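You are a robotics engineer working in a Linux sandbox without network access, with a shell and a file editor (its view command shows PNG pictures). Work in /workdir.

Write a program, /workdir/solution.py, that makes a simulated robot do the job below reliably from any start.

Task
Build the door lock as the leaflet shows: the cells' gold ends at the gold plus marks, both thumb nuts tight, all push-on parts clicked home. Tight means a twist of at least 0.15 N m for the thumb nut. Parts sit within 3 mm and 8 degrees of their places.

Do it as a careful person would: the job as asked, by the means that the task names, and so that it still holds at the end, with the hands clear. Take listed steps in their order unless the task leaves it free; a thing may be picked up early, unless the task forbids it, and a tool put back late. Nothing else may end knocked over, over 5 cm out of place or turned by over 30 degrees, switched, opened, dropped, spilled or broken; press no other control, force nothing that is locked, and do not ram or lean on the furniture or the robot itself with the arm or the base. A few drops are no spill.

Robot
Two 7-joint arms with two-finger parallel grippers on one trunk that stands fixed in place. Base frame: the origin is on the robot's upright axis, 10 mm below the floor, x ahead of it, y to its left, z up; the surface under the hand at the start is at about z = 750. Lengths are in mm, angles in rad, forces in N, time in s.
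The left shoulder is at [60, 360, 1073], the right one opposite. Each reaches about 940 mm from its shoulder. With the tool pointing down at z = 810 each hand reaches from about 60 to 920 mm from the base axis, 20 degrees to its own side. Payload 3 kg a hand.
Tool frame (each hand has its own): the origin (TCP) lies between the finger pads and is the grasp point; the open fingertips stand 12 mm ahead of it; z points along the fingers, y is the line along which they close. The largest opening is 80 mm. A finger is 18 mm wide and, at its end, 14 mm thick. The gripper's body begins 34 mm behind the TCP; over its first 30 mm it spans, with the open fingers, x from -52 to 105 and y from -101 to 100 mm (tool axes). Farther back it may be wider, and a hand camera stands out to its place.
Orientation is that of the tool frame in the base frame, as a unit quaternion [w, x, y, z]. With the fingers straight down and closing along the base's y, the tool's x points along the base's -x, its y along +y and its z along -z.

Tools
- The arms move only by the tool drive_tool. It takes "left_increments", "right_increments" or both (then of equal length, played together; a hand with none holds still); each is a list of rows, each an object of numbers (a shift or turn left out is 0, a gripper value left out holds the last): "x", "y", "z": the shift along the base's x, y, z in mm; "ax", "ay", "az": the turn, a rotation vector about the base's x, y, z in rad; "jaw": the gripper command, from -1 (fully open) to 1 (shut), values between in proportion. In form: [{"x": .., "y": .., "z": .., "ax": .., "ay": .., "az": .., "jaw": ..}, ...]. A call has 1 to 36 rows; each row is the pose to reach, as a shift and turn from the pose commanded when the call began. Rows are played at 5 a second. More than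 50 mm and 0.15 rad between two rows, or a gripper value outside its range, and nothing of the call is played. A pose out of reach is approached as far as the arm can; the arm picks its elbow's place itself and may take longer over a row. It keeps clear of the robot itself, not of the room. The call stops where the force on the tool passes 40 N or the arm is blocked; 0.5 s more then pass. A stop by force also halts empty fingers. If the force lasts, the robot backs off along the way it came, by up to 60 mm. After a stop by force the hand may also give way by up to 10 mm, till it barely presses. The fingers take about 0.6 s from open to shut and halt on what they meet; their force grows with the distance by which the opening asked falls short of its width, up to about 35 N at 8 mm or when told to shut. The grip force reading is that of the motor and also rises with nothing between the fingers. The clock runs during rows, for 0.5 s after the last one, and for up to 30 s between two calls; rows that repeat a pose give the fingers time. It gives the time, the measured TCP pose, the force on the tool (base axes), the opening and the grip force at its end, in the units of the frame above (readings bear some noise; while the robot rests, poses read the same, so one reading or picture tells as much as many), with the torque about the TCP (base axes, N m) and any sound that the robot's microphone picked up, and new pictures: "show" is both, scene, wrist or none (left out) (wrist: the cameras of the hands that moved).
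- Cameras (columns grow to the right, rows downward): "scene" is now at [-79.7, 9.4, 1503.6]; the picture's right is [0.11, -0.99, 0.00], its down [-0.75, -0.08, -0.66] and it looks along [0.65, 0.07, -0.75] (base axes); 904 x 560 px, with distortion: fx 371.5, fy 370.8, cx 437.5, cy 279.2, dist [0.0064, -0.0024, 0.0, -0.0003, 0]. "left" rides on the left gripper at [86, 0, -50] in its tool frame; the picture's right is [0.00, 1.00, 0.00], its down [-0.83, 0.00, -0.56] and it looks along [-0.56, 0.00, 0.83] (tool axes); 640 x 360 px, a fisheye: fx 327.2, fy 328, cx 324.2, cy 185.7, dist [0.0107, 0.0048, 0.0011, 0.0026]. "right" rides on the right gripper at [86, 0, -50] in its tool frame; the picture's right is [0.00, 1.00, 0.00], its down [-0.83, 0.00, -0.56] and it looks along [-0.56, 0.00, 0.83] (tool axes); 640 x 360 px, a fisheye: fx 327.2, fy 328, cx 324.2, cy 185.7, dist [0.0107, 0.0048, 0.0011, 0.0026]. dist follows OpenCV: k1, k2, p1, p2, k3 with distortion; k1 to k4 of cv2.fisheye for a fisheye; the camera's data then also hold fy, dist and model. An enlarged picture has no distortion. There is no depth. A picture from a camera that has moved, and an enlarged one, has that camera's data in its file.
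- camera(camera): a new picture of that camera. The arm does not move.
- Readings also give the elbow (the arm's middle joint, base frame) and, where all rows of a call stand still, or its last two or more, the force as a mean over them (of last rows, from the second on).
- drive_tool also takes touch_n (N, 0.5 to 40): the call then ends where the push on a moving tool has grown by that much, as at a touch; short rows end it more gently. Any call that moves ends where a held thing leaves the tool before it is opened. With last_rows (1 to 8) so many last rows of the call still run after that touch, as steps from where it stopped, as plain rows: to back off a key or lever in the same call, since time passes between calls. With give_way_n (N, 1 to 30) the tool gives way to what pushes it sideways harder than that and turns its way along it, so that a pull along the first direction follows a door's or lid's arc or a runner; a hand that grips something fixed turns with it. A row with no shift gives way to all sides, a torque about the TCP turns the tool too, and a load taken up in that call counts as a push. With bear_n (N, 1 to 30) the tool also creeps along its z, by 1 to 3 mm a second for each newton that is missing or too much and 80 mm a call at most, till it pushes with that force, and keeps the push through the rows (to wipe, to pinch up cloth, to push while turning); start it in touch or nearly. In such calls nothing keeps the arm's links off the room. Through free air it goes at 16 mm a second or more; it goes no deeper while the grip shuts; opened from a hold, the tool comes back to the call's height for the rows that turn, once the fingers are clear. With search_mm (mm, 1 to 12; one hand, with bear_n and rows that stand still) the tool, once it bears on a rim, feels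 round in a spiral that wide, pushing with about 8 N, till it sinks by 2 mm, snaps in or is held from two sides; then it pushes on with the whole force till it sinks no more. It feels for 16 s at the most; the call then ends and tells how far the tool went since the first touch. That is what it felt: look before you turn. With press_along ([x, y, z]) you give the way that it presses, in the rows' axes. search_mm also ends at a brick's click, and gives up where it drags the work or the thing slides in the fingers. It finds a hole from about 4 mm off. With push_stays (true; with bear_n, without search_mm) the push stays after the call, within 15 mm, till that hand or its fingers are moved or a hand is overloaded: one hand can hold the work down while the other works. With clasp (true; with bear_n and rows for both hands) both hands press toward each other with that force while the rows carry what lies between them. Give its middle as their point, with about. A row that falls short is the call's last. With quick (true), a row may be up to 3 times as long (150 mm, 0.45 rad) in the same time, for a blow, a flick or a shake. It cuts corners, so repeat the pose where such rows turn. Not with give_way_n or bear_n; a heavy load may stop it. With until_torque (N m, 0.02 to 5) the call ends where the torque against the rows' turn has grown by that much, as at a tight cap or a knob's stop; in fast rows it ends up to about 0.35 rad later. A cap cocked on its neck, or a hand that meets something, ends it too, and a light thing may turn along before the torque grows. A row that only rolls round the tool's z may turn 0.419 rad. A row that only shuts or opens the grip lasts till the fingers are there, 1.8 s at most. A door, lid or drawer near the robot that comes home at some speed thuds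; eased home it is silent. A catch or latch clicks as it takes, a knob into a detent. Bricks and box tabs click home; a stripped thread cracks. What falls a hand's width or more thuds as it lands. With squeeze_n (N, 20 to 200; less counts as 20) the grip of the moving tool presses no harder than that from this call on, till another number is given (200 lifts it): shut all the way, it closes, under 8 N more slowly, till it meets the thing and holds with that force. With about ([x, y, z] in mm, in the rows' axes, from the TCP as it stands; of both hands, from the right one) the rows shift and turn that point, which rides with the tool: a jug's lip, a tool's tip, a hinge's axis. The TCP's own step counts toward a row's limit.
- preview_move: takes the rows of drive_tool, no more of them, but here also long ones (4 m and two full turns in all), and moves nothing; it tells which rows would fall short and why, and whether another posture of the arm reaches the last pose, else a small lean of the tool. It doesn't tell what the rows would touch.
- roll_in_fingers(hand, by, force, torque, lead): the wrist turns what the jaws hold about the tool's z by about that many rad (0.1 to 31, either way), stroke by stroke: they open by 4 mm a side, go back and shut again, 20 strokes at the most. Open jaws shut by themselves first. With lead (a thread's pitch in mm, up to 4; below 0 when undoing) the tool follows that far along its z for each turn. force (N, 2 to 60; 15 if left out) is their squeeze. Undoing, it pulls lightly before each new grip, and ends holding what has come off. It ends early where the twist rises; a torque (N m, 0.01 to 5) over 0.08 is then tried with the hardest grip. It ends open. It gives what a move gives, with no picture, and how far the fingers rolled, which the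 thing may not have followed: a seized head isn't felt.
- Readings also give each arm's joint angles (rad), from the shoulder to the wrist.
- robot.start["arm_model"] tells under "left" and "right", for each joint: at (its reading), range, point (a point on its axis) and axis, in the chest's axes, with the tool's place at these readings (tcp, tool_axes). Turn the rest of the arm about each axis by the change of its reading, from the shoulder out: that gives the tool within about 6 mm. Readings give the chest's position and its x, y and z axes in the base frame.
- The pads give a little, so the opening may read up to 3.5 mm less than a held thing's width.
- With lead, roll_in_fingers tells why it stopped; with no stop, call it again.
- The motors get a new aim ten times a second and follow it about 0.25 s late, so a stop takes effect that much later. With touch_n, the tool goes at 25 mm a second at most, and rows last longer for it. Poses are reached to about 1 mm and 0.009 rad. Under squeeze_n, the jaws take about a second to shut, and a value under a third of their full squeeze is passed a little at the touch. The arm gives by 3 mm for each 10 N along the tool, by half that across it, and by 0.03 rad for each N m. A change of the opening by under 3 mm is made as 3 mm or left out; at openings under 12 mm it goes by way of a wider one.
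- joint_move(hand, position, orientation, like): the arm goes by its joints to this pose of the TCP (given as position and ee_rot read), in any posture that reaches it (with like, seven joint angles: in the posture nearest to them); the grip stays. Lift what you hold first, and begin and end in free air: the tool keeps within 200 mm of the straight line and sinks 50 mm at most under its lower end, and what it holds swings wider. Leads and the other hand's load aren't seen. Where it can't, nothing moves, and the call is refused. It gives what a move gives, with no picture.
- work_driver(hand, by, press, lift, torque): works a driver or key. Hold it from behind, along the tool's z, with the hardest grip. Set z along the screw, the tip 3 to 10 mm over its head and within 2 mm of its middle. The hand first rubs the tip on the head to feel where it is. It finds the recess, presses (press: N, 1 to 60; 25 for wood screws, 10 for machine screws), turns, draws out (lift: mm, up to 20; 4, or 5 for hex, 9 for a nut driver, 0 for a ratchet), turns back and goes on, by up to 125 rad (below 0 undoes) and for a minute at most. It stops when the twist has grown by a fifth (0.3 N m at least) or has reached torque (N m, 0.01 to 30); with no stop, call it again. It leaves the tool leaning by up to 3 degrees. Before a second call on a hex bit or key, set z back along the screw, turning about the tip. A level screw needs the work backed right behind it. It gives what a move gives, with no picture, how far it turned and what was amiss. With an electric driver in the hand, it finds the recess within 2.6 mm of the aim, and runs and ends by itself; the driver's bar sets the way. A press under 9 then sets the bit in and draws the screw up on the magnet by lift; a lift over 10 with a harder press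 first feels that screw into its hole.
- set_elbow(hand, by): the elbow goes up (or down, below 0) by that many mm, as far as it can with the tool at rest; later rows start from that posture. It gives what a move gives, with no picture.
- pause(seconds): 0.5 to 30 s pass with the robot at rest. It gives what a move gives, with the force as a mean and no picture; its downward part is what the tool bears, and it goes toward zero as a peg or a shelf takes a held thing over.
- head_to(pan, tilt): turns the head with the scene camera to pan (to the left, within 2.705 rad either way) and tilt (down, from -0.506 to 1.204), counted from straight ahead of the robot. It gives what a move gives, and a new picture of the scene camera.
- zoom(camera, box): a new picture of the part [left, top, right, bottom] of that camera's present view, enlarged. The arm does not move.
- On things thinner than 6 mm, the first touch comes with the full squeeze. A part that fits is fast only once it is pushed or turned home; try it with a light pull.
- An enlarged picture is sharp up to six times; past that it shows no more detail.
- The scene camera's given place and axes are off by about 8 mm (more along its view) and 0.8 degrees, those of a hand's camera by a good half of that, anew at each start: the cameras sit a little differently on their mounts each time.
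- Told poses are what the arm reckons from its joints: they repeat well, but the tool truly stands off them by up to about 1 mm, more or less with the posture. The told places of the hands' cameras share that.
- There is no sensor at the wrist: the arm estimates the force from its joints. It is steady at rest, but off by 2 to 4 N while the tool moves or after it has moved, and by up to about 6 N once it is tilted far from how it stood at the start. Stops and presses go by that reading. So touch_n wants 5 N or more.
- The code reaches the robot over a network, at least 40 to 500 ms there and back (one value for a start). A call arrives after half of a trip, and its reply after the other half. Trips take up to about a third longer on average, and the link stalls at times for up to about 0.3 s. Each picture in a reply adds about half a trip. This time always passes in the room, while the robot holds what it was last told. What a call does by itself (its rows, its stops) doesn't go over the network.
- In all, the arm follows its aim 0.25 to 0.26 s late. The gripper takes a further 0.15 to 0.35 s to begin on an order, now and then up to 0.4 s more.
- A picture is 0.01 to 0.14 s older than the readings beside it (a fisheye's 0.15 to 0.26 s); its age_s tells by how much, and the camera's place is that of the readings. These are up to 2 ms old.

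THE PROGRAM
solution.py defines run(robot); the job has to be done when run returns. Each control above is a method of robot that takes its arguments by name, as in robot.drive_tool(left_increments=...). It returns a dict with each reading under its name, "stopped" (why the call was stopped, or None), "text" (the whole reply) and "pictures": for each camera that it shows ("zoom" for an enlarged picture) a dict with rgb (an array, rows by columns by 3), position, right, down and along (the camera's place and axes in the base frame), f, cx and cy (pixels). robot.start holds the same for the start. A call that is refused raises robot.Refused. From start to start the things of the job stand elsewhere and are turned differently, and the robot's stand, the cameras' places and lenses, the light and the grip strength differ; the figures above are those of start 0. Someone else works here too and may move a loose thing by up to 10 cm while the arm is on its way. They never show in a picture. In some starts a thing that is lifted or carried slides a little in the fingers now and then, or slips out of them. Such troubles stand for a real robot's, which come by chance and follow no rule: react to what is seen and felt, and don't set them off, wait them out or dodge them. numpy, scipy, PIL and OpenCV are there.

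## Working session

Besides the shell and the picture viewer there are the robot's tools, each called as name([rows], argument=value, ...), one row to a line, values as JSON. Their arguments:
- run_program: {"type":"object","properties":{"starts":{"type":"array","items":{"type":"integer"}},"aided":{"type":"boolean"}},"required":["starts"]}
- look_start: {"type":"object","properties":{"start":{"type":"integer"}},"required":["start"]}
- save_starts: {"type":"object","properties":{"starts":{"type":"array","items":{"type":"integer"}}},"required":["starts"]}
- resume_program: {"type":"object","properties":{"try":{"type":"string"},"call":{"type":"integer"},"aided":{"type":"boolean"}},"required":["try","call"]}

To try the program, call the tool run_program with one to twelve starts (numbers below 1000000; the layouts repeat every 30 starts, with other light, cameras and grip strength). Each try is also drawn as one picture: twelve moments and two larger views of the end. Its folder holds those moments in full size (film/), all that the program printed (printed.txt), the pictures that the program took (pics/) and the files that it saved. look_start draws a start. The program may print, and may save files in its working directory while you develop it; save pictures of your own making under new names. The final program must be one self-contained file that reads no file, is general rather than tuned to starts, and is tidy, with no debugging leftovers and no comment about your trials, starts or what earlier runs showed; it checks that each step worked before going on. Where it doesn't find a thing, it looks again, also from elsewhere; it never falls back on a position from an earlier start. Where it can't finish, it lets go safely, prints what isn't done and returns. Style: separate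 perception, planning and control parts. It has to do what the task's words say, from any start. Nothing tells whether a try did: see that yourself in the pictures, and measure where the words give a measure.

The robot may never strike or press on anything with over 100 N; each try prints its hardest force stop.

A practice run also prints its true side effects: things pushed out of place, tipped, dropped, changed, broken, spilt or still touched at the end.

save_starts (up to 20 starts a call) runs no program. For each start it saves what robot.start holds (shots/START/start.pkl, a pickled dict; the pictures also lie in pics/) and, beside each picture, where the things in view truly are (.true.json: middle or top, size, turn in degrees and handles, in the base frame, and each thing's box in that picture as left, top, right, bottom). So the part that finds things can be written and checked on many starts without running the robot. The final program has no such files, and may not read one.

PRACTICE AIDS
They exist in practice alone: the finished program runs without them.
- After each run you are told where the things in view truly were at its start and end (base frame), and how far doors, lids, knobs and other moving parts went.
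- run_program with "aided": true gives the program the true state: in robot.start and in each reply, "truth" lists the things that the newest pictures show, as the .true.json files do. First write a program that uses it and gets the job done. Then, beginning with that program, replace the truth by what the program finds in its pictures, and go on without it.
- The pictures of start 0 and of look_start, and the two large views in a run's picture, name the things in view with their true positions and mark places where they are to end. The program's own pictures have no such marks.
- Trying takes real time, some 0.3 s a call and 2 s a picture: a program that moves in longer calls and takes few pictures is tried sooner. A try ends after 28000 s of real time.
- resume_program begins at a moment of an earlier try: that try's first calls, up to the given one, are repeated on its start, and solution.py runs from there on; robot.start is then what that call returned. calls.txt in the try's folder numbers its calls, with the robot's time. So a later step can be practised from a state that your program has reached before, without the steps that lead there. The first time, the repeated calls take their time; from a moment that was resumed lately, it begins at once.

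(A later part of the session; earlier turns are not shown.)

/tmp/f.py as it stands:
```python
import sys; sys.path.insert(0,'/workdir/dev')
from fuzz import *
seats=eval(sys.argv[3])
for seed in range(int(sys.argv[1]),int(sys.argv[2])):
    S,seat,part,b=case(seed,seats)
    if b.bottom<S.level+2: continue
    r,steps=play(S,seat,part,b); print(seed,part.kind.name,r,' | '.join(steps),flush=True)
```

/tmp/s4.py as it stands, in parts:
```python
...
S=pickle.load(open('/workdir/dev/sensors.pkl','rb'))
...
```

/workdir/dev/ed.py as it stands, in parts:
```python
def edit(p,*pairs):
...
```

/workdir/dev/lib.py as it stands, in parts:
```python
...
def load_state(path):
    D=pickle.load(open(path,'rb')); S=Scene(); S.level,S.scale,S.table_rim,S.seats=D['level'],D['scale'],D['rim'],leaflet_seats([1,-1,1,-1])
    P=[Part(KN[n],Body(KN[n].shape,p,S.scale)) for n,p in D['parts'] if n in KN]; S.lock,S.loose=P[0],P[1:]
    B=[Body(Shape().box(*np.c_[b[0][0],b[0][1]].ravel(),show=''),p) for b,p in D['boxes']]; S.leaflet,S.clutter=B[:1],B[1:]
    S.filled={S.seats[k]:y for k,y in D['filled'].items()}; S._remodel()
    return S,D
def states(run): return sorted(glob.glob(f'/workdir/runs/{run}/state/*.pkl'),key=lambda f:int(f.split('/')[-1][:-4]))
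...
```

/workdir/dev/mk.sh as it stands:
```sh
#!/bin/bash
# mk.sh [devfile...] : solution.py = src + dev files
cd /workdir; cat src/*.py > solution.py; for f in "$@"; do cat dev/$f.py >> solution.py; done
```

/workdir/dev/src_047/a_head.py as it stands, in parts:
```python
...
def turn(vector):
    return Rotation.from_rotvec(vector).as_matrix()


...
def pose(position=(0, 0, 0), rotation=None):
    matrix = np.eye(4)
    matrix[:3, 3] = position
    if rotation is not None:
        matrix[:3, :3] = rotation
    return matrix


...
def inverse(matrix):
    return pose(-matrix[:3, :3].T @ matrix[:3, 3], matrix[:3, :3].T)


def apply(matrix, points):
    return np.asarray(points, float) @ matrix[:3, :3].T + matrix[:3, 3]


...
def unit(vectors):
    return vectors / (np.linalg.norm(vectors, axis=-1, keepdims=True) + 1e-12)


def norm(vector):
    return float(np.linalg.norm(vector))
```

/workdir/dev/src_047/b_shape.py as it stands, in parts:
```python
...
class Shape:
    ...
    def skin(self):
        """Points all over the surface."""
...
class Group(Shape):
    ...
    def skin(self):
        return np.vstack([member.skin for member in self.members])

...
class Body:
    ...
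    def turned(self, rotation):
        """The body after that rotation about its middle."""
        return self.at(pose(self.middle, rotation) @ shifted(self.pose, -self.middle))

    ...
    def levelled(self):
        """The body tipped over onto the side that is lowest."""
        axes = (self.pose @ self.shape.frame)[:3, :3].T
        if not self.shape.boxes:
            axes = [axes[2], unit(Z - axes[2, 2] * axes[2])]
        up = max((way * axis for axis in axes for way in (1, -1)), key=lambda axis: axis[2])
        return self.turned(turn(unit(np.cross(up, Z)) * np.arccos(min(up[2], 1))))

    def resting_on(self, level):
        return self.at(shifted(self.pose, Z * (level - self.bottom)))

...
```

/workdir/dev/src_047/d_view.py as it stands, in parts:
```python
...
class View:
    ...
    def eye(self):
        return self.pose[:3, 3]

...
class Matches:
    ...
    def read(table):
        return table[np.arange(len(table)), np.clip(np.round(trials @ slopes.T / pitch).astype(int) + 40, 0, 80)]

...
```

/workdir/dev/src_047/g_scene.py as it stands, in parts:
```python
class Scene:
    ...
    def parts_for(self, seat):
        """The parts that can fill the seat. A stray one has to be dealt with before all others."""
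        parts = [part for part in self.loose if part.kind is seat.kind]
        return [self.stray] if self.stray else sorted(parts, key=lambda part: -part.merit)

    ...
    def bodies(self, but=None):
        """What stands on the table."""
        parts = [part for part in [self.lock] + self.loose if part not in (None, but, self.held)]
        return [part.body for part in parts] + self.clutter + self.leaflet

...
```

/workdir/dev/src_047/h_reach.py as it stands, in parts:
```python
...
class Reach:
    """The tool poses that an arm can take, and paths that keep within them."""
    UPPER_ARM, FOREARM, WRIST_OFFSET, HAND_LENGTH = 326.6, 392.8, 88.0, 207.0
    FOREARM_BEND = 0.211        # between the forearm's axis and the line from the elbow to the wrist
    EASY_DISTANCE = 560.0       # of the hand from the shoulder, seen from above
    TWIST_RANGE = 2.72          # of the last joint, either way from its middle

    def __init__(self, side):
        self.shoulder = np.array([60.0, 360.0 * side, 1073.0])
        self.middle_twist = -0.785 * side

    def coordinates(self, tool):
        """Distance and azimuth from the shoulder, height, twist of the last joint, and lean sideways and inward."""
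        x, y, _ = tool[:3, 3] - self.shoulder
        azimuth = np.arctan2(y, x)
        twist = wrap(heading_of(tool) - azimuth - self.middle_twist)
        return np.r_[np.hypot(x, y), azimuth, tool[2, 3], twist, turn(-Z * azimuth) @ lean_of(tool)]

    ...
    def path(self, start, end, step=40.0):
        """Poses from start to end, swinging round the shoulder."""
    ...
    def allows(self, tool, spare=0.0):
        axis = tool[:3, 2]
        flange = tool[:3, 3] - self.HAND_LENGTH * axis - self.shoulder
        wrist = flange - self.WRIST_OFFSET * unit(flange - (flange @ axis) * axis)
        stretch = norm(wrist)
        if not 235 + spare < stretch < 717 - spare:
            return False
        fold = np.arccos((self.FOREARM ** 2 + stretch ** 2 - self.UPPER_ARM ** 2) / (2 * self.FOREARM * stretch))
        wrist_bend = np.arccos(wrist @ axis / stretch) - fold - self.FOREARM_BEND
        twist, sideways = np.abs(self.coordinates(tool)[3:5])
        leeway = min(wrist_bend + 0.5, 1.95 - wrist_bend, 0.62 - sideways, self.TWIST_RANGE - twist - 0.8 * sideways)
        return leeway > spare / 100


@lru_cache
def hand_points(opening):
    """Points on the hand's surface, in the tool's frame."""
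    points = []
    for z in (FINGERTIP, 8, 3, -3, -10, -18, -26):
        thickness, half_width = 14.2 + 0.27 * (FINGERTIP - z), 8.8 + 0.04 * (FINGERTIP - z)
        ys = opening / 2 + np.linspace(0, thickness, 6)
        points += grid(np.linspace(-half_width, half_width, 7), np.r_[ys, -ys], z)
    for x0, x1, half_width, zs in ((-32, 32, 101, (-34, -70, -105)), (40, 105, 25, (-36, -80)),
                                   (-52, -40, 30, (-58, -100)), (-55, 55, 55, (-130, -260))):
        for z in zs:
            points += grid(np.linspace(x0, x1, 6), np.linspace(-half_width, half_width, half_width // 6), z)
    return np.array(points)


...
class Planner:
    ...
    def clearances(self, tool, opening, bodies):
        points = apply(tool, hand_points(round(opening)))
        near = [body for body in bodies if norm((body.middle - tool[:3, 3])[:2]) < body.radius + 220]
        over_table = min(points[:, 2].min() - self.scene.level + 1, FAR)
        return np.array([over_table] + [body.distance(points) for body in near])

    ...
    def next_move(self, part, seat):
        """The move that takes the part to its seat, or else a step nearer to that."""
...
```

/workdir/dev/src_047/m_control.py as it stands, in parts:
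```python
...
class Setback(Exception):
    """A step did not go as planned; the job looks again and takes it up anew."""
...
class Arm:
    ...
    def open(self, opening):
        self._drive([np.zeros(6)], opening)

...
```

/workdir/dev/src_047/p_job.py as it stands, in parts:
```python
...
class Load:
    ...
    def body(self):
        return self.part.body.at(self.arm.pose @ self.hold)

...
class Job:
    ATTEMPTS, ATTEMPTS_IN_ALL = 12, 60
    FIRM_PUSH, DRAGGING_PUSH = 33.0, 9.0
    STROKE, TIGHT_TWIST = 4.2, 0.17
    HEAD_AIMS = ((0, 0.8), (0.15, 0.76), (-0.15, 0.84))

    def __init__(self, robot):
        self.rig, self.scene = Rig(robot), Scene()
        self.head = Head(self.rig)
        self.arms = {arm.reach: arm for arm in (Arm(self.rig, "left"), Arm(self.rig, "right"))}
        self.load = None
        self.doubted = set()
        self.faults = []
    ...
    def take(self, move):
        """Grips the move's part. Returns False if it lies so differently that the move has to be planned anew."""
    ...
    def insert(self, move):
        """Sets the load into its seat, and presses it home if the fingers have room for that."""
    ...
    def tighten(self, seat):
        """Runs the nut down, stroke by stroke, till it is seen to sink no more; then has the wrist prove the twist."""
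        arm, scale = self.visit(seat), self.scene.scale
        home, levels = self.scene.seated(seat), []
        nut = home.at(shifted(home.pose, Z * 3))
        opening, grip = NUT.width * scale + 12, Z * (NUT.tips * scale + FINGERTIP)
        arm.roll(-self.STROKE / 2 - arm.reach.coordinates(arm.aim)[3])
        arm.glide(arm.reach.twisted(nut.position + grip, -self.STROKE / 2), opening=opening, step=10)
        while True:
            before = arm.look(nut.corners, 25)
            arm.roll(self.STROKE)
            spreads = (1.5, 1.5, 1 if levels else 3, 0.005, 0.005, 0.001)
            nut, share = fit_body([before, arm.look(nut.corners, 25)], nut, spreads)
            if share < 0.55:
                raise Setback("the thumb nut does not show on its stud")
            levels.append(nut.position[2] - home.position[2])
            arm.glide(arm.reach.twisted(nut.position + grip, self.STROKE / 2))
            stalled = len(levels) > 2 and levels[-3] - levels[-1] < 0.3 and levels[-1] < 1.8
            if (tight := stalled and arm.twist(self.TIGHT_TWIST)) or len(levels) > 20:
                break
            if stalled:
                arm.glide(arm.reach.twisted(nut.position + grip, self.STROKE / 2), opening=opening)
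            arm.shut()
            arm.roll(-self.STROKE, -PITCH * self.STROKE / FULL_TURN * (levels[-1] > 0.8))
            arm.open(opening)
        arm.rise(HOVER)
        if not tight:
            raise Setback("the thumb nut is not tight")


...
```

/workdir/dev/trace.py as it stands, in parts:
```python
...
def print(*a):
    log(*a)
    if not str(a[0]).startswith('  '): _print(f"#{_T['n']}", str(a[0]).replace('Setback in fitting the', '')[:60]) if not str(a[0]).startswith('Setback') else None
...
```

View /tmp/a.png

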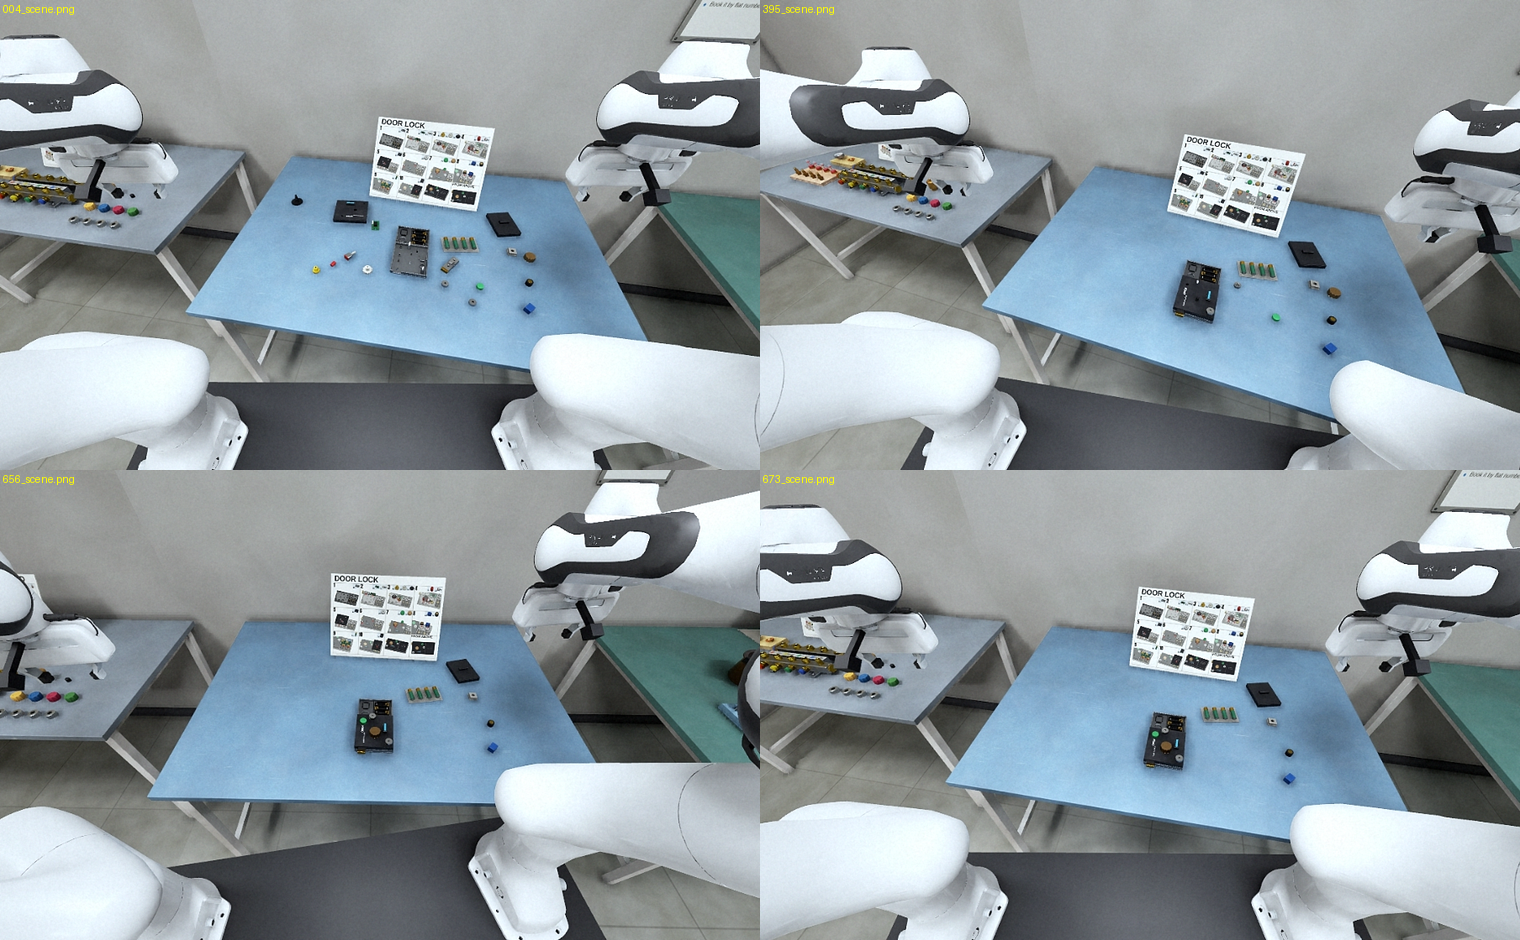

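run_program(starts=[207,212])

```text
start 207: the program ran to its end; ended at 388 s after 187 calls; force stops 0; side effects: none; picture: runs/048_start207/film.png
truly, at the start (base frame, mm): door lock case middle [524.0, 71.0, 767.0], turned 171.0 degrees; steel deadbolt middle [387.0, 263.0, 756.0], turned 89.0 degrees; black spindle gear middle [794.0, 2.0, 765.0], turned 95.0 degrees; white drive gear middle [484.0, 195.0, 756.0], turned -143.0 degrees; yellow worm gear middle [551.0, 349.0, 756.0], turned -135.0 degrees; green circuit board middle [699.0, 346.0, 753.0], turned 146.0 degrees; gear cover middle [475.0, 480.0, 759.0], turned -13.0 degrees; penlight cell middle [659.0, -177.0, 757.0], turned -90.0 degrees; penlight cell middle [659.0, -211.0, 757.0], turned -90.0 degrees; penlight cell middle [659.0, -245.0, 757.0], turned -90.0 degrees; penlight cell middle [659.0, -278.0, 757.0], turned -90.0 degrees; small motor middle [683.0, 165.0, 754.0], turned -1.0 degrees; red heat sensor middle [744.0, 248.0, 753.0], turned 74.0 degrees; thumb nut middle [479.0, -123.0, 753.0], turned -50.0 degrees; thumb nut middle [675.0, -326.0, 753.0], turned -108.0 degrees; bronze knob middle [511.0, -43.0, 755.0], turned -163.0 degrees
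truly, at the end (base frame, mm): door lock case middle [524.0, 71.0, 767.0], turned 172.0 degrees; steel deadbolt middle [597.0, 24.0, 761.0], turned 172.0 degrees; black spindle gear middle [581.0, 64.0, 770.0], turned 110.0 degrees; white drive gear middle [545.0, 69.0, 761.0], turned -62.0 degrees; yellow worm gear middle [531.0, 90.0, 761.0], turned -132.0 degrees; green circuit board middle [531.0, 34.0, 762.0], turned 172.0 degrees; gear cover middle [475.0, 480.0, 759.0], turned -13.0 degrees; penlight cell middle [659.0, -177.0, 757.0], turned -90.0 degrees; penlight cell middle [659.0, -211.0, 757.0], turned -90.0 degrees; penlight cell middle [659.0, -245.0, 757.0], turned -90.0 degrees; penlight cell middle [659.0, -278.0, 757.0], turned -90.0 degrees; small motor middle [683.0, 165.0, 754.0], turned -1.0 degrees; red heat sensor middle [593.0, 103.0, 761.0], turned -10.0 degrees; thumb nut middle [479.0, -123.0, 753.0], turned -50.0 degrees; thumb nut middle [675.0, -326.0, 753.0], turned -108.0 degrees; bronze knob middle [511.0, -43.0, 755.0], turned -163.0 degrees
#187 The door lock is built.

start 212: the program ran to its end; ended at 613 s after 288 calls; force stops 0; side effects: none; picture: runs/048_start212/film.png
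truly, at the start (base frame, mm): door lock case middle [731.0, 100.0, 762.0], turned -84.0 degrees; steel deadbolt middle [570.0, 324.0, 752.0], turned 121.0 degrees; black spindle gear middle [861.0, 55.0, 761.0], turned 128.0 degrees; white drive gear middle [560.0, 165.0, 752.0], turned -130.0 degrees; yellow worm gear middle [828.0, 456.0, 752.0], turned 89.0 degrees; green circuit board middle [749.0, 541.0, 748.0], turned 16.0 degrees; gear cover middle [732.0, 363.0, 755.0], turned -106.0 degrees; penlight cell middle [644.0, -72.0, 753.0], turned -66.0 degrees; penlight cell middle [656.0, -101.0, 753.0], turned -66.0 degrees; penlight cell middle [669.0, -129.0, 753.0], turned -66.0 degrees; penlight cell middle [681.0, -158.0, 753.0], turned -66.0 degrees; small motor middle [530.0, 559.0, 750.0], turned 108.0 degrees; red heat sensor middle [561.0, 258.0, 748.0], turned 32.0 degrees; thumb nut middle [499.0, -63.0, 748.0], turned 137.0 degrees; thumb nut middle [560.0, -259.0, 748.0], turned 159.0 degrees; bronze knob middle [610.0, 55.0, 750.0], turned -79.0 degrees
truly, at the end (base frame, mm): door lock case middle [441.0, 101.0, 762.0], turned -84.0 degrees; steel deadbolt middle [469.0, 185.0, 757.0], turned -84.0 degrees; black spindle gear middle [433.0, 159.0, 766.0], turned 124.0 degrees; white drive gear middle [437.0, 122.0, 757.0], turned -116.0 degrees; yellow worm gear middle [420.0, 101.0, 757.0], turned 62.0 degrees; green circuit board middle [476.0, 116.0, 758.0], turned -84.0 degrees; gear cover middle [732.0, 363.0, 755.0], turned -106.0 degrees; penlight cell middle [644.0, -72.0, 753.0], turned -66.0 degrees; penlight cell middle [656.0, -101.0, 753.0], turned -66.0 degrees; penlight cell middle [669.0, -129.0, 753.0], turned -66.0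 degrees; penlight cell middle [681.0, -158.0, 753.0], turned -66.0 degrees; small motor middle [530.0, 559.0, 750.0], turned 108.0 degrees; red heat sensor middle [392.0, 161.0, 756.0], turned -83.0 degrees; thumb nut middle [499.0, -63.0, 748.0], turned 137.0 degrees; thumb nut middle [560.0, -259.0, 748.0], turned 159.0 degrees; bronze knob middle [610.0, 55.0, 750.0], turned -79.0 degrees
#288 The door lock is built.
```

```bash
cd /workdir && cp dev/solution_047.py solution.py; for d in runs/048_start*; do echo "## $d"; awk '/== 5/{f=1} f' $d/trace.txt | grep -E "==|Setback|DROP|hunt|move |GLIDE|spot|touched|take |Error" | cut -c1-260; done
```

```text
## runs/048_start207
#139 293s == 5 sensor real 321
#139 293s   move sensor left [739. 240. 754.] -> [601. 319. 749.] lean 0.44 cost 24.2 weak 17.8 w 12 tilt 1.57 0.19
#141 299s      spot sensor [ 0.6 -2.1  0.7] 0 sup 1.0 col 1.0
#141 299s   move sensor left [746. 257. 753.] -> [582. 260. 749.] lean 0.44 cost 25.4 weak 17.8 w 12 tilt 1.57 0.19
#144 309s      spot sensor [-0.   0.6  0.6] 0 sup 1.0 col 0.83
#147 313s      take sensor [ 0.2  0.  -0.3] [10  0  0] sup 0.89
#156 331s   move sensor left [580. 260. 748.] -> seat lean 0.0 cost 3.5 weak 1.6 w 12 tilt 0.0 0.0
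#158 336s      spot sensor [-2.  -0.7 -0.6] -4 sup 1.0 col 1.0
#161 340s      take sensor [-0.1  0.1 -0.2] [0 0 0] sup 1.0
## runs/048_start212
#151 292s == 5 sensor real 325
#151 292s   move sensor left [553. 253. 750.] -> [561. 239. 745.] lean 0.44 cost 23.8 weak 18.1 w 12 tilt 1.57 0.19
#154 300s      spot sensor [1.1 0.5 1.2] 0 sup 1.0 col 0.92
#154 300s   move sensor right [569. 264. 749.] -> [560. 238. 745.] lean 0.94 cost 24.7 weak 16.0 w 12 tilt 1.57 0.19
#159 317s      spot sensor [0.5 0.2 0.2] 0 sup 1.0 col 1.0
#161 318s    touched [-1.4 -0.9 -5.1] [-0.5, 2.7, -2.1] [-1.3, 1.4, -2.2] stopped in row 8 (right hand): the force on the tool changed by as much as was asked; the commanded pose now lies on the row's line, as far along as the tool got
#161 321s    GLIDE right want [554.6 254.5 758.9] miss [1.4 0.9 5.1] [-0.   -0.    0.01] coord [788.8    0.89 758.92   2.03  -0.3   -0.89  -0.  ] q [ 0.99  1.09 -0.18  1.26 -2.06  0.19 -0.73] f [-1.3  1.4 -2.2] elbow [ 247.1 -102.9 1147. ]
#161 321s Setback in fitting the sensor: the right arm was stopped: stopped in row 8 (right hand): the force on the tool changed by as much as was asked; the commanded pose now lies on the row's line, as far along as the tool got
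#172 331s == 5 sensor real 372
#172 331s   move sensor left [553. 254. 750.] -> [561. 239. 745.] lean 0.44 cost 23.7 weak 18.1 w 12 tilt 1.57 0.19
#175 352s      spot sensor [ 0.  -1.8 18.6] 0 sup 0.06 col 0.0
#175 352s Setback in fitting the sensor: the sensor is not where it was
#186 360s == 5 sensor real 408
#192 386s   hunt sensor [550. 343.] 12s at [550. 344.   5.] tilt 1.56 sup 0.79 col 1.00
#192 386s   move sensor left [545. 338. 749.] -> [542. 380. 745.] lean 0.44 cost 23.5 weak 18.0 w 12 tilt 1.56 0.18
#195 406s      spot sensor [ 0.1  0.3 -0.3] 0 sup 1.0 col 1.0
#201 417s   hunt sensor [550. 344.] 13s at [550. 345.   6.] tilt 1.50 sup 0.78 col 1.00
#201 417s   move sensor right [556. 351. 749.] -> [501. 299. 744.] lean 0.94 cost 21.5 weak 14.9 w 12 tilt 1.5 0.12
#205 445s      spot sensor [ 0.5 -0.4 -0.2] 2 sup 1.0 col 0.92
#207 446s    touched [ -0.2  -3.1 -22.3] [-1.6, 0.7, -0.3] [-2.0, 0.8, -1.5] stopped in row 6 (right hand): the arm was blocked (forearm on something outside); the commanded pose is now the measured one
#207 448s    GLIDE right want [544.6 338.3 759. ] miss [ 0.2  3.1 22.3] [ 0.    0.01 -0.  ] coord [849.96   0.96 759.03   2.25  -0.1   -0.93  -0.  ] q [ 1.13  1.37 -0.51  0.99 -0.91 -0.22 -1.75] f [-2.   0.8 -1.5] elbow [ 235.2  -85.  1065.8]
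#207 448s Setback in fitting the sensor: the right arm was stopped: stopped in row 6 (right hand): the arm was blocked (forearm on something outside); the commanded pose is now the measured one
#218 459s == 5 sensor real 507
#224 484s   hunt sensor [550. 343.] 13s at [550. 344.   6.] tilt 1.63 sup 0.78 col 1.00
#224 484s   move sensor left [556. 351. 750.] -> [542. 320. 745.] lean 0.44 cost 24.8 weak 19.4 w 12 tilt 1.63 0.25
#226 501s      spot sensor [ 0.8 -0.  -0.8] 0 sup 1.0 col 1.0
#229 505s      take sensor [ 0.2 -0.  -0.3] [-2  0  0] sup 0.86
#238 521s   move sensor left [540. 320. 744.] -> seat lean 0.0 cost 3.9 weak 1.6 w 12 tilt 0.0 0.0
#240 525s      spot sensor [-0.   0.2 -1.1] 1 sup 1.0 col 1.0
#243 529s      take sensor [-0.4  0.4 -0.7] [ 0  0 -1] sup 1.0
#264 558s == 0 circuit board real 607
#270 573s == 1 deadbolt real 618
#275 586s == 2 yellow gear real 628
#280 598s == 3 white gear real 637
#283 602s == 4 black gear real 641
```

```bash
cd /workdir; cat > dev/fk.py <<'E'
import sys; sys.path.insert(0,'/workdir/dev')
from lib import *
ST=pickle.load(open('/workdir/shots/0/start.pkl','rb')); AM=ST['arm_model']; CH=np.array(ST['chest position'])
def fk(side,q):
    M=AM[side]; J=M['joints'] if 'joints' in M else None; T=np.eye(4); pts=[];axs=[]
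    for j,a in zip(J,q):
        p=np.array(j['point'],float); pts.append(apply(T,p)+CH); axs.append(T[:3,:3]@j['axis']); T=T@pose(p,turn(np.array(j['axis'])*(a-j['at'])))@pose(-p)
    return np.array(pts),np.array(axs),apply(T,np.array(M['tcp'],float))+CH
if __name__=='__main__':
    for q in ([0.99,1.09,-0.18,1.26,-2.06,0.19,-0.73],[1.13,1.37,-0.51,0.99,-0.91,-0.22,-1.75]):
        p,a,t=fk('right',q); print(np.c_[p.round(),a.round(2)][3:],t.round())
    print([j['range'] for j in AM['right']['joints']])
E
python dev/fk.py; grep -h "blocked" runs/0[2-4]*/trace.txt | grep -v Setback | grep -o "blocked ([^)]*)" | sort | uniq -c; grep -l "blocked" runs/0[2-4]*/trace.txt; echo; grep -h " move " runs/03[1-9]*/trace.txt runs/04[0-2]*/trace.txt | grep -o "lean [0-9.]*" | awk '{printf "%.1f\n",$2}' | sort | uniq -c; grep -h "fell short" runs/03[1-9]*/trace.txt runs/04[0-2]*/trace.txt | cut -c1-120
```

```text
      2 blocked (forearm on something outside)
runs/048_start212/trace.txt

   1872 0.0
      2 0.1
    105 0.2
      5 0.3
    257 0.4
     32 0.5
      2 0.6
     29 0.7
     32 0.9
#214 457s Setback in fitting the sensor: the right arm fell short of its aim
#864 1465s Setback in fitting the battery cover: the right arm fell short of its aim
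#1307 2971s Setback in fitting the battery cover: the left arm fell short of its aim
#243 1118s Setback in fitting the deadbolt: the left arm fell short of its aim
#170 333s Setback in fitting the sensor: the right arm fell short of its aimTraceback (most recent call last):
  File "/workdir/dev/fk.py", line 11, in <module>
    p,a,t=fk('right',q); print(np.c_[p.round(),a.round(2)][3:],t.round())
          ~~^^^^^^^^^^^
  File "/workdir/dev/fk.py", line 6, in fk
    for j,a in zip(J,q):
               ~~~^^^^^
TypeError: 'NoneType' object is not iterable
```

```bash
cd /workdir && python -c "
import pickle; A=pickle.load(open('shots/0/start.pkl','rb'))['arm_model']; print(A['right'])"
```

```text
{'at': [0.39532, -0.00105, 0.06789, 2.11848, -0.00035, 1.02451, 0.46391], 'range': [[-2.86234, 2.86234], [-1.72788, 1.72788], [-2.86234, 2.86234], [0.10472, 3.03687], [-2.86234, 2.86234], [-0.57596, 3.12414], [-3.64774, 2.07694]], 'point': [[60.0, -360.0, 0.0], [60.0, -360.0, 0.0], [59.7, -360.1, 316.0], [133.5, -323.3, 316.1], [465.3, -157.5, 187.0], [465.3, -157.5, 187.0], [544.1, -118.3, 79.9]], 'axis': [[0.0, 0.0, 1.0], [-0.385, 0.9229, 0.0], [-0.001, -0.0004, 1.0], [-0.4468, 0.8946, -0.0001], [0.7643, 0.3817, -0.5198], [-0.447, 0.8946, -0.0003], [-0.0001, -0.0004, -1.0]], 'slides': [False, False, False, False, False, False, False], 'tcp': [544.0, -118.3, -20.1], 'tool_axes': [[-1.0, 0.0006, 0.0001], [0.0006, 1.0, -0.0004], [-0.0001, -0.0004, -1.0]]}
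```

```bash
cd /workdir && cat > dev/fk.py <<'E'
import sys; sys.path.insert(0,'/workdir/dev')
from lib import *
ST=pickle.load(open('/workdir/shots/0/start.pkl','rb')); AM=ST['arm_model']; CH=np.array(ST['chest position'])
def fk(side,q):
    M=AM[side]; T=np.eye(4); pts=[];axs=[]
    for p,ax,at,a in zip(np.array(M['point']),np.array(M['axis']),M['at'],q):
        pts.append(apply(T,p)+CH); axs.append(T[:3,:3]@ax); T=T@pose(p,turn(ax*(a-at)))@pose(-p)
    return np.array(pts),np.array(axs),pose(apply(T,np.array(M['tcp']))+CH,T[:3,:3]@np.array(M['tool_axes']).T)
if __name__=='__main__':
    R=Reach(-1)
    for q,st in (([0.99,1.09,-0.18,1.26,-2.06,0.19,-0.73],151),([1.13,1.37,-0.51,0.99,-0.91,-0.22,-1.75],186)):
        p,a,t=fk('right',q); S,D=load_state(f'/workdir/runs/048_start212/state/{st}.pkl'); print(np.c_[p.round(),a.round(2)][3:],t[:3,3].round(),'level',S.level)
        ax=t[:3,2]; fl=t[:3,3]-207*ax-R.shoulder; w=fl-88*unit(fl-(fl@ax)*ax)+R.shoulder; print('model wrist',w.round(),'true',p[4].round(),'lock gap',np.linalg.norm(S.lock.body.skin-p[4],axis=1).min().round(),np.linalg.norm(S.lock.body.skin-p[6],axis=1).min().round())
        k=np.argmax(S.lock.body.skin[:,2]); print(' spindle top in tool',apply(inverse(t),S.lock.body.skin[k]).round(), 'hand clearances',Planner(S,[]).clearances(t,26,S.bodies()))
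E
python dev/fk.py; sed -n '155,162p;202,208p' runs/048_start212/calls.txt | tr '\n' ';'; ls runs/048_start212/film
```

```text
[[ 247.   -103.   1147.     -0.78    0.61   -0.16]
 [ 478.    139.    941.      0.53    0.5    -0.69]
 [ 478.    139.    941.      0.06   -0.83   -0.55]
 [ 486.    216.    826.      0.68    0.44   -0.59]] [554. 259. 767.] level 743.9834361705972
model wrist [425.  93. 845.] true [478. 139. 941.] lock gap 163.0 66.0
 spindle top in tool [ -76.   21. -136.] hand clearances [ 9.72   5.793 15.223  2.251 15.223 15.   ]
[[ 235.    -84.   1066.     -0.75    0.46   -0.48]
 [ 494.    150.    886.      0.66    0.44   -0.61]
 [ 494.    150.    886.     -0.51   -0.32   -0.8 ]
 [ 490.    279.    835.      0.52    0.62   -0.59]] [543. 340. 777.] level 743.9834361705972
model wrist [424. 157. 831.] true [494. 150. 886.] lock gap 116.0 97.0
 spindle top in tool [-114.   35. -172.] hand clearances [15.    15.223 15.223  9.381 15.223 15.   ]
155 305.9 s drive_tool;156 307.5 s drive_tool;157 312.7 s drive_tool;158 316.9 s drive_tool;159 317.0 s zoom;160 318.3 s drive_tool;161 320.7 s drive_tool;162 325.7 s drive_tool;202 433.4 s drive_tool;203 439.4 s drive_tool;204 445.0 s drive_tool;205 445.1 s zoom;206 446.5 s drive_tool;207 448.1 s drive_tool;208 453.0 s drive_tool;00_0s.png
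01_30s.png
02_69s.png
03_97s.png
04_126s.png
05_158s.png
06_215s.png
07_269s.png
08_331s.png
09_404s.png
10_511s.png
11_613s.png
```

```bash
cd /workdir && python - <<'E'
import sys; sys.path.insert(0,'dev')
from ed import edit
edit('src/h_reach.py',
"    TWIST_RANGE = 2.72          # of the last joint, either way from its middle\n",
"    TWIST_RANGE = 2.72          # of the last joint, either way from its middle\n    WRIST_HEIGHT = 95.0         # above the TCP, at least, so that the forearm keeps off the table and the lock\n",
"        if not 235 + spare < stretch < 717 - spare:\n",
"        if not 235 + spare < stretch < 717 - spare or (self.shoulder + wrist)[2] < tool[2, 3] + self.WRIST_HEIGHT:\n",
"""    for x0, x1, half_width, zs in ((-32, 32, 101, (-34, -70, -105)), (40, 105, 25, (-36, -80)),
                                   (-52, -40, 30, (-58, -100)), (-55, 55, 55, (-130, -260))):
""",
"""    for x0, x1, half_width, zs in ((-32, 32, 101, (-34, -70, -105)), (40, 105, 25, (-36, -80)),
                                   (-52, -40, 30, (-58, -100)), (-88, -55, 36, (-110, -125, -140, -155)),
                                   (-55, 55, 55, (-130, -195, -260))):
""")
edit('src/p_job.py', "            if share < 0.55:\n                raise Setback(\"the thumb nut does not", "            if share < 0.45:\n                raise Setback(\"the thumb nut does not")
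E
cat dev/t_plan.py | head -30; cat > /tmp/cov.py <<'E'
import sys; sys.path.insert(0,'/workdir/dev')
from lib import *
P=np.array([p[:3,3] for r in glob.glob('/workdir/runs/0[34][1-9]_*/state') for f in states(r.split('/')[-2])[:1] for n,p in pickle.load(open(f,'rb'))['parts']]); print(len(P),P.min(0),P.max(0))
for n in ('004','395','656'):
    J=json.load(open(f'/workdir/runs/047_start214/pics/{n}_scene.json')); L=(P-J['position'])@np.c_[J['right'],J['down'],J['along']]; u=L[:,:2]/L[:,2:]
    print(n,u.min(0),u.max(0),np.percentile(u[:,1],(99,99.7)),'outside',np.mean((abs(u[:,0])>.92)|(u[:,1]>.31)|(u[:,1]<-.25)))
E
python /tmp/cov.py
```

```text
exec(open('/workdir/dev/lib.py').read())
for f in sys.argv[1:]:
    S,_=first_scene(f.split('/')[-1])
    R=[Reach(1),Reach(-1)]; out=[]
    def say(m,t):
        if not m.seat or m.cost>6 or time.time()-t>3: out.append(f"{m.part.kind.name[:6]}:{'LR'[R.index(m.reach)]}{m.cost:.0f}"+f'w{m.grip.weakness:.0f}'+('' if m.seat else f"[{norm(lean_of(m.part.body.pose@m.grip.pose)):.2f}{'' if m.grip.width else ' DRAG'}]")+(f"({time.time()-t:.0f}s)" if time.time()-t>3 else ''))
    t=time.time(); m=Planner(S,R).lock_move()
    if m: say(m,t); S.lock.body=S.lock.body.at(m.goal)
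    for seat in S.seats:
        if not S.parts_for(seat): out.append('MISSING '+seat.kind.name); continue
        part=S.parts_for(seat)[0]
        for k in range(4):
            t=time.time(); m=Planner(S,R).next_move(part,seat)
            if m is None: out.append('FAIL '+part.kind.name+str(part.body.position.round())); break
            say(m,t)
            if m.seat: break
            b=part.body.at(m.goal); part.body=b.levelled().resting_on(S.level) if tilt_of(m.goal)<0.5 else b
        S.fill(seat,part,yaw_of(inverse(S.lock.body.pose)@seat.pose_in(S.lock.body)))
    print(f.split('start')[-1],' '.join(out),flush=True)
1583 [ 342.785 -605.613  730.819] [942.302 686.968 756.935]
004 [-0.69  -0.161] [0.58  0.273] [0.221 0.251] outside 0.0
395 [-0.539 -0.134] [0.738 0.386] [0.295 0.357] outside 0.006948831332912192
656 [-0.856 -0.217] [0.435 0.287] [0.205 0.228] outside 0.0
```

```bash
cd /workdir && sed -i 's/HEAD_AIMS = ((0, 0.8), (0.15, 0.76), (-0.15, 0.84))/HEAD_AIMS = ((0, 0.8), (0.15, 0.85), (-0.15, 0.84))/' src/p_job.py && cat > dev/t_sensor.py <<'E'
exec(open('/workdir/dev/lib.py').read())
for run in sys.argv[1:]:
    run=run.split('/')[-1]; f=next((f for f in states(run) if pickle.load(open(f,'rb'))['seat']==5),None); out=[]
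    for yaw in (0,np.pi):
        S,D=load_state(f); seat=S.seats[5]; R=[Reach(1),Reach(-1)]; part=S.parts_for(seat)[0]; part.body=part.body.turned(turn(Z*yaw))
        for k in range(4):
            t=time.time(); m=Planner(S,R).next_move(part,seat)
            if m is None: out.append('FAIL'); break
            if m.seat: out.append('seat |'); break
            c=m.reach.coordinates(part.body.pose@m.grip.pose); g=m.reach.coordinates(m.goal@m.grip.pose)
            out.append(f"{'LR'[R.index(m.reach)]}{m.cost:.0f} take({c[4]:.1f},{c[5]:.1f}) set({g[4]:.1f},{g[5]:.1f}) {time.time()-t:.0f}s")
            b=part.body.at(m.goal); part.body=b.levelled().resting_on(S.level)
    print(run[-3:],' '.join(out),flush=True)
E
export OMP_NUM_THREADS=1; (timeout 560 python dev/t_sensor.py runs/041_* runs/031_start2[456] > /tmp/s1.txt & timeout 560 python dev/t_sensor.py runs/042_* runs/031_start2[789] > /tmp/s2.txt; wait); cat /tmp/s1.txt /tmp/s2.txt
```

```text
180 L5 take(0.0,0.0) set(-0.0,0.0) 2s L23 take(-0.1,0.4) set(0.3,0.9) 1s seat | L22 take(-0.1,-0.4) set(0.3,0.9) 1s seat |
181 L5 take(-0.0,0.0) set(-0.0,0.0) 1s L23 take(-0.4,0.2) set(0.0,0.9) 1s seat | L5 take(0.0,-0.0) set(0.0,-0.0) 1s L23 take(0.4,-0.2) set(-0.0,0.9) 1s seat |
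182 L24 take(-0.3,0.3) set(0.3,0.9) 1s seat | L5 take(-0.0,0.0) set(-0.0,0.0) 3s L24 take(0.1,-0.4) set(-0.2,0.9) 1s seat |
183 L24 take(-0.4,0.1) set(0.3,0.9) 1s seat | L24 take(0.4,-0.0) set(0.3,0.9) 1s seat |
184 L24 take(0.0,0.4) set(0.2,0.9) 1s seat | L24 take(-0.0,-0.4) set(0.2,0.9) 1s seat |
185 L22 take(-0.4,0.2) set(0.1,0.9) 1s seat | L22 take(0.4,-0.2) set(-0.3,0.9) 1s seat |
186 L24 take(-0.4,-0.1) set(0.3,0.9) 1s seat | R22 take(0.2,-0.4) set(-0.3,0.9) 1s seat |
187 L23 take(-0.4,0.2) set(0.3,0.9) 1s seat | L23 take(0.4,-0.1) set(-0.2,0.9) 1s seat |
188 L7 take(0.1,-0.2) set(-0.2,-0.0) 2s L22 take(0.0,-0.4) set(-0.1,0.9) 1s seat | L7 take(0.1,-0.2) set(0.0,-0.2) 2s L24 take(-0.4,-0.0) set(0.4,0.8) 1s seat |
189 R24 take(0.4,0.0) set(-0.4,0.9) 1s seat | L24 take(-0.2,-0.4) set(0.3,0.9) 1s seat |
190 R24 take(0.3,-0.3) set(0.2,0.9) 1s seat | L23 take(-0.4,-0.2) set(0.3,0.9) 1s seat |
191 L5 take(-0.0,0.0) set(-0.0,0.0) 2s L23 take(0.0,0.4) set(0.4,0.9) 1s seat | L23 take(-0.4,-0.2) set(0.4,0.9) 1s seat |
t24 L24 take(-0.4,-0.1) set(-0.0,0.9) 1s seat | R23 take(0.2,-0.4) set(-0.1,0.9) 1s seat |
t25 L5 take(0.0,0.0) set(0.0,-0.0) 2s L23 take(0.4,-0.2) set(-0.4,0.9) 1s seat | L24 take(-0.4,-0.2) set(0.3,0.9) 1s seat |
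t26 L23 take(0.4,0.8) set(-0.2,-0.4) 1s seat | L24 take(-0.2,-0.4) set(0.4,0.9) 1s seat |
192 L21 take(-0.4,0.9) set(-0.3,-0.3) 1s seat | R23 take(-0.3,-0.3) set(0.0,0.9) 1s seat |
193 L5 take(-0.0,0.0) set(0.0,0.0) 2s R24 take(0.4,-0.1) set(-0.5,0.8) 1s seat | L28 take(0.1,-0.4) set(-0.2,0.9) 1s seat |
194 L24 take(-0.0,0.4) set(-0.0,0.9) 1s seat | L22 take(0.0,-0.4) set(-0.0,0.9) 1s seat |
195 L5 take(-0.0,-0.0) set(-0.0,0.0) 2s L25 take(0.4,-0.0) set(-0.2,0.9) 1s seat | L23 take(-0.4,-0.2) set(0.4,0.9) 1s seat |
196 L25 take(0.1,0.4) set(0.0,0.9) 1s seat | L29 take(-0.1,-0.4) set(0.0,0.9) 1s seat |
197 L5 take(0.0,0.0) set(0.0,-0.0) 2s R25 take(0.2,-0.4) set(-0.3,0.9) 1s seat | L22 take(-0.2,-0.4) set(0.3,0.9) 1s seat |
198 R24 take(0.4,-0.2) set(0.4,0.9) 1s seat | L23 take(-0.4,-0.2) set(0.4,0.9) 1s seat |
199 L5 take(0.0,0.0) set(-0.0,0.0) 2s L23 take(-0.1,0.4) set(0.1,0.9) 1s seat | L23 take(-0.1,-0.4) set(0.3,0.9) 1s seat |
200 L24 take(-0.4,-0.0) set(0.3,0.9) 1s seat | R22 take(0.2,-0.4) set(-0.4,0.9) 1s seat |
201 L24 take(-0.2,0.4) set(-0.1,0.9) 1s seat | L24 take(0.2,-0.4) set(-0.3,0.9) 1s seat |
202 R24 take(0.1,0.4) set(-0.5,0.8) 1s seat | R24 take(-0.1,-0.4) set(0.5,0.8) 1s seat |
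203 L7 take(-0.0,-0.0) set(0.0,-0.0) 4s L25 take(-0.4,0.1) set(0.4,0.9) 1s seat | L7 take(0.0,0.0) set(0.0,0.0) 2s L23 take(-0.4,-0.2) set(-0.3,0.9) 1s seat |
t27 L24 take(-0.4,0.0) set(0.4,0.8) 1s seat | L25 take(0.4,-0.0) set(-0.4,0.8) 1s seat |
t28 L5 take(-0.0,-0.0) set(-0.0,0.0) 2s R32 take(0.2,-0.4) set(0.4,0.9) 1s seat | L22 take(-0.4,-0.2) set(0.3,0.9) 1s seat |
t29 R20 take(-0.3,0.9) set(-0.1,-0.4) 1s seat | L5 take(-0.0,-0.0) set(-0.0,-0.0) 2s R29 take(0.1,-0.4) set(-0.5,-0.8) 1s seat |
```

```bash
cd /workdir && python - <<'E'
import sys; sys.path.insert(0,'dev')
from ed import edit
edit('src/h_reach.py',
"    WRIST_HEIGHT = 95.0         # above the TCP, at least, so that the forearm keeps off the table and the lock\n",
"    OUTWARD_LEAN = 0.77         # of the tool, beyond which the forearm comes down near the table\n",
"        if not 235 + spare < stretch < 717 - spare or (self.shoulder + wrist)[2] < tool[2, 3] + self.WRIST_HEIGHT:\n",
"        if not 235 + spare < stretch < 717 - spare:\n",
("        twist, sideways = np.abs(self.coordinates(tool)[3:5])\n", "@lru_cache\ndef hand_points"),
"""        twist, sideways, inward = self.coordinates(tool)[3:6]
        leeway = min(wrist_bend + 0.5, 1.95 - wrist_bend, 0.62 - abs(sideways), self.OUTWARD_LEAN + inward,
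                     self.TWIST_RANGE - abs(twist) - 0.8 * abs(sideways))
        return leeway > spare / 100


""")
E
diff -r dev/src_047 src; dev/mk.sh && python dev/lint.py; cp dev/solution_047.py solution.py; export OMP_NUM_THREADS=1; (python dev/t_plan.py runs/041_* runs/031_start2[456] > /tmp/p1.txt 2>&1 & python dev/t_plan.py runs/042_* runs/031_start2[789] > /tmp/p2.txt 2>&1; wait); cat /tmp/p1.txt /tmp/p2.txt | cut -c1-200; (python dev/t_sensor.py runs/041_* runs/031_start2[456] > /tmp/s1.txt & python dev/t_sensor.py runs/042_* runs/031_start2[789] > /tmp/s2.txt; wait); cat /tmp/s1.txt /tmp/s2.txt | grep -o "seat |" | wc -l; grep -hE "FAIL|,-0\.[6-9]" /tmp/s1.txt /tmp/s2.txt
```

```text
diff -r dev/src_047/h_reach.py src/h_reach.py
10a11
>     OUTWARD_LEAN = 0.77         # of the tool, beyond which the forearm comes down near the table
60,61c61,63
<         twist, sideways = np.abs(self.coordinates(tool)[3:5])
<         leeway = min(wrist_bend + 0.5, 1.95 - wrist_bend, 0.62 - sideways, self.TWIST_RANGE - twist - 0.8 * sideways)
---
>         twist, sideways, inward = self.coordinates(tool)[3:6]
>         leeway = min(wrist_bend + 0.5, 1.95 - wrist_bend, 0.62 - abs(sideways), self.OUTWARD_LEAN + inward,
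>                      self.TWIST_RANGE - abs(twist) - 0.8 * abs(sideways))
74c76,77
<                                    (-52, -40, 30, (-58, -100)), (-55, 55, 55, (-130, -260))):
---
>                                    (-52, -40, 30, (-58, -100)), (-88, -55, 36, (-110, -125, -140, -155)),
>                                    (-55, 55, 55, (-130, -195, -260))):
diff -r dev/src_047/p_job.py src/p_job.py
26c26
<     HEAD_AIMS = ((0, 0.8), (0.15, 0.76), (-0.15, 0.84))
---
>     HEAD_AIMS = ((0, 0.8), (0.15, 0.85), (-0.15, 0.84))
419c419
<             if share < 0.55:
---
>             if share < 0.45:
2621 lines; >120: 0 max 120
180 sensor:L5w3[0.00] sensor:L22w17[0.44]
181 case:R6w2[0.00] circui:L7w3 white :L3w0[0.25](3s) sensor:L5w3[0.00] sensor:L22w17[0.44] gear c:L5w0[0.44]
182 case:L4w2[0.00] circui:L6w3 black :L6w0[0.44] sensor:L24w18[0.44] batter:R9w0[0.70]
183 case:L4w2[0.00](3s) white :L4w0[0.44] sensor:L24w18[0.44] knob:R10w3[0.70] batter:L4w0[0.44]
184 case:R4w2[0.00](3s) circui:R7w3 black :L3w0[0.25] sensor:L24w18[0.44] gear c:L5w0[0.44]
185 case:L5w2[0.25] sensor:L22w17[0.44] motor:L3w0[0.25] button:R8w0[0.70] relay:R6w0[0.45]
186 case:L4w2[0.00] sensor:L24w17[0.44] thumb :L4w0[0.25] batter:R7w0[0.45]
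187 case:L4w2[0.00] circui:L6w3 sensor:L23w17[0.44]
188 case:L4w2[0.00] yellow:L4w0[0.44] white :L3w0[0.25] sensor:L7w3[0.25] sensor:L23w17[0.44]
189 circui:L6w3 deadbo:L5w0[0.44] white :L3w0[0.25] sensor:R24w17[0.44]
190 case:L6w2[0.44] sensor:R23w18[0.44] gear c:L3w-1[0.45 DRAG] gear c:L4w0[0.44] cell:R4w2[0.00] cell:R4w2[0.00] batter:R4w0[0.25]
191 sensor:L5w2[0.00] sensor:L23w17[0.44] relay:R3w0[0.25]
24 case:L4w2[0.00](4s) circui:L6w3 sensor:L24w18[0.44] gear c:L4w0[0.25] knob:L4w0[0.44] relay:R9w3[0.45] buzzer:R3w0[0.44]
25 case:R4w2[0.00] circui:L7w3 white :R3w0[0.25](3s) sensor:L5w2[0.00] sensor:L22w18[0.44] buzzer:R4w0[0.44] batter:R8w0[0.70]
26 circui:L7w3 black :L4w0[0.25] sensor:L25w18[0.94] cell:R4w2[0.00] cell:R4w2[0.00] batter:L5w0[0.25]
192 white :L5w0[0.45] black :L6w0[0.45] sensor:L21w16[0.94]
193 circui:L6w2 black :L4w0[0.25] sensor:L5w3[0.00] sensor:R25w17[0.44] batter:R5w0[0.44]
194 case:R6w2[0.25] circui:L6w0[0.44] white :L8w2[0.45] sensor:L24w18[0.44] gear c:L3w-1[0.45 DRAG] gear c:L4w0[0.25] relay:R2w0[0.25]
195 case:L5w2[0.00](4s) deadbo:L4w0[0.25] sensor:L5w3[0.00] sensor:L24w18[0.44] relay:R3w0[0.44] batter:R5w0[0.45]
196 case:L5w2[0.00](4s) circui:L6w3 sensor:L25w18[0.44] cell:R4w2[0.00]
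197 circui:L6w3 deadbo:L5w0[0.44] black :L4w0[0.25] sensor:L5w3[0.00] sensor:R25w17[0.44] button:R5w0[0.45] batter:R6w0[0.44]
198 circui:L6w2 sensor:R24w17[0.44] gear c:L6w0[0.43] cell:R6w0 batter:L9w0[0.70]
199 case:R6w2[0.25] circui:L6w2 yellow:L3w0[0.25] sensor:L5w3[0.00] sensor:L23w18[0.44]
200 circui:L6w3 sensor:L24w18[0.44] gear c:L6w0[0.44] button:R4w0[0.45] batter:R4w0[0.25]
201 case:R8w2[0.44] circui:L6w3 sensor:L24w18[0.44] batter:R5w0[0.44]
202 case:L6w2[0.25](3s) circui:L6w2 sensor:R25w17[0.44] cell:R4w2[0.00] cell:R4w2[0.00]
203 case:L4w2[0.00](4s) circui:L6w3 deadbo:L4w0[0.25] white :L3w0(3s) sensor:L6w2[0.00] sensor:L29w22[0.44]
27 black :L4w0[0.25] sensor:L24w18[0.44]
28 case:R4w2[0.00] circui:L6w3 sensor:L22w17[0.44] motor:L5w0[0.45] buzzer:R3w0[0.25]
29 case:R6w2[0.25] circui:L8w2 sensor:R20w15[0.94] batter:R4w0[0.25]
60
```

```bash
cd /workdir && dev/mk.sh && python dev/lint.py && cp -r src dev/src_049 && cp solution.py dev/solution_049.py
```

```text
2621 lines; >120: 0 max 120
```

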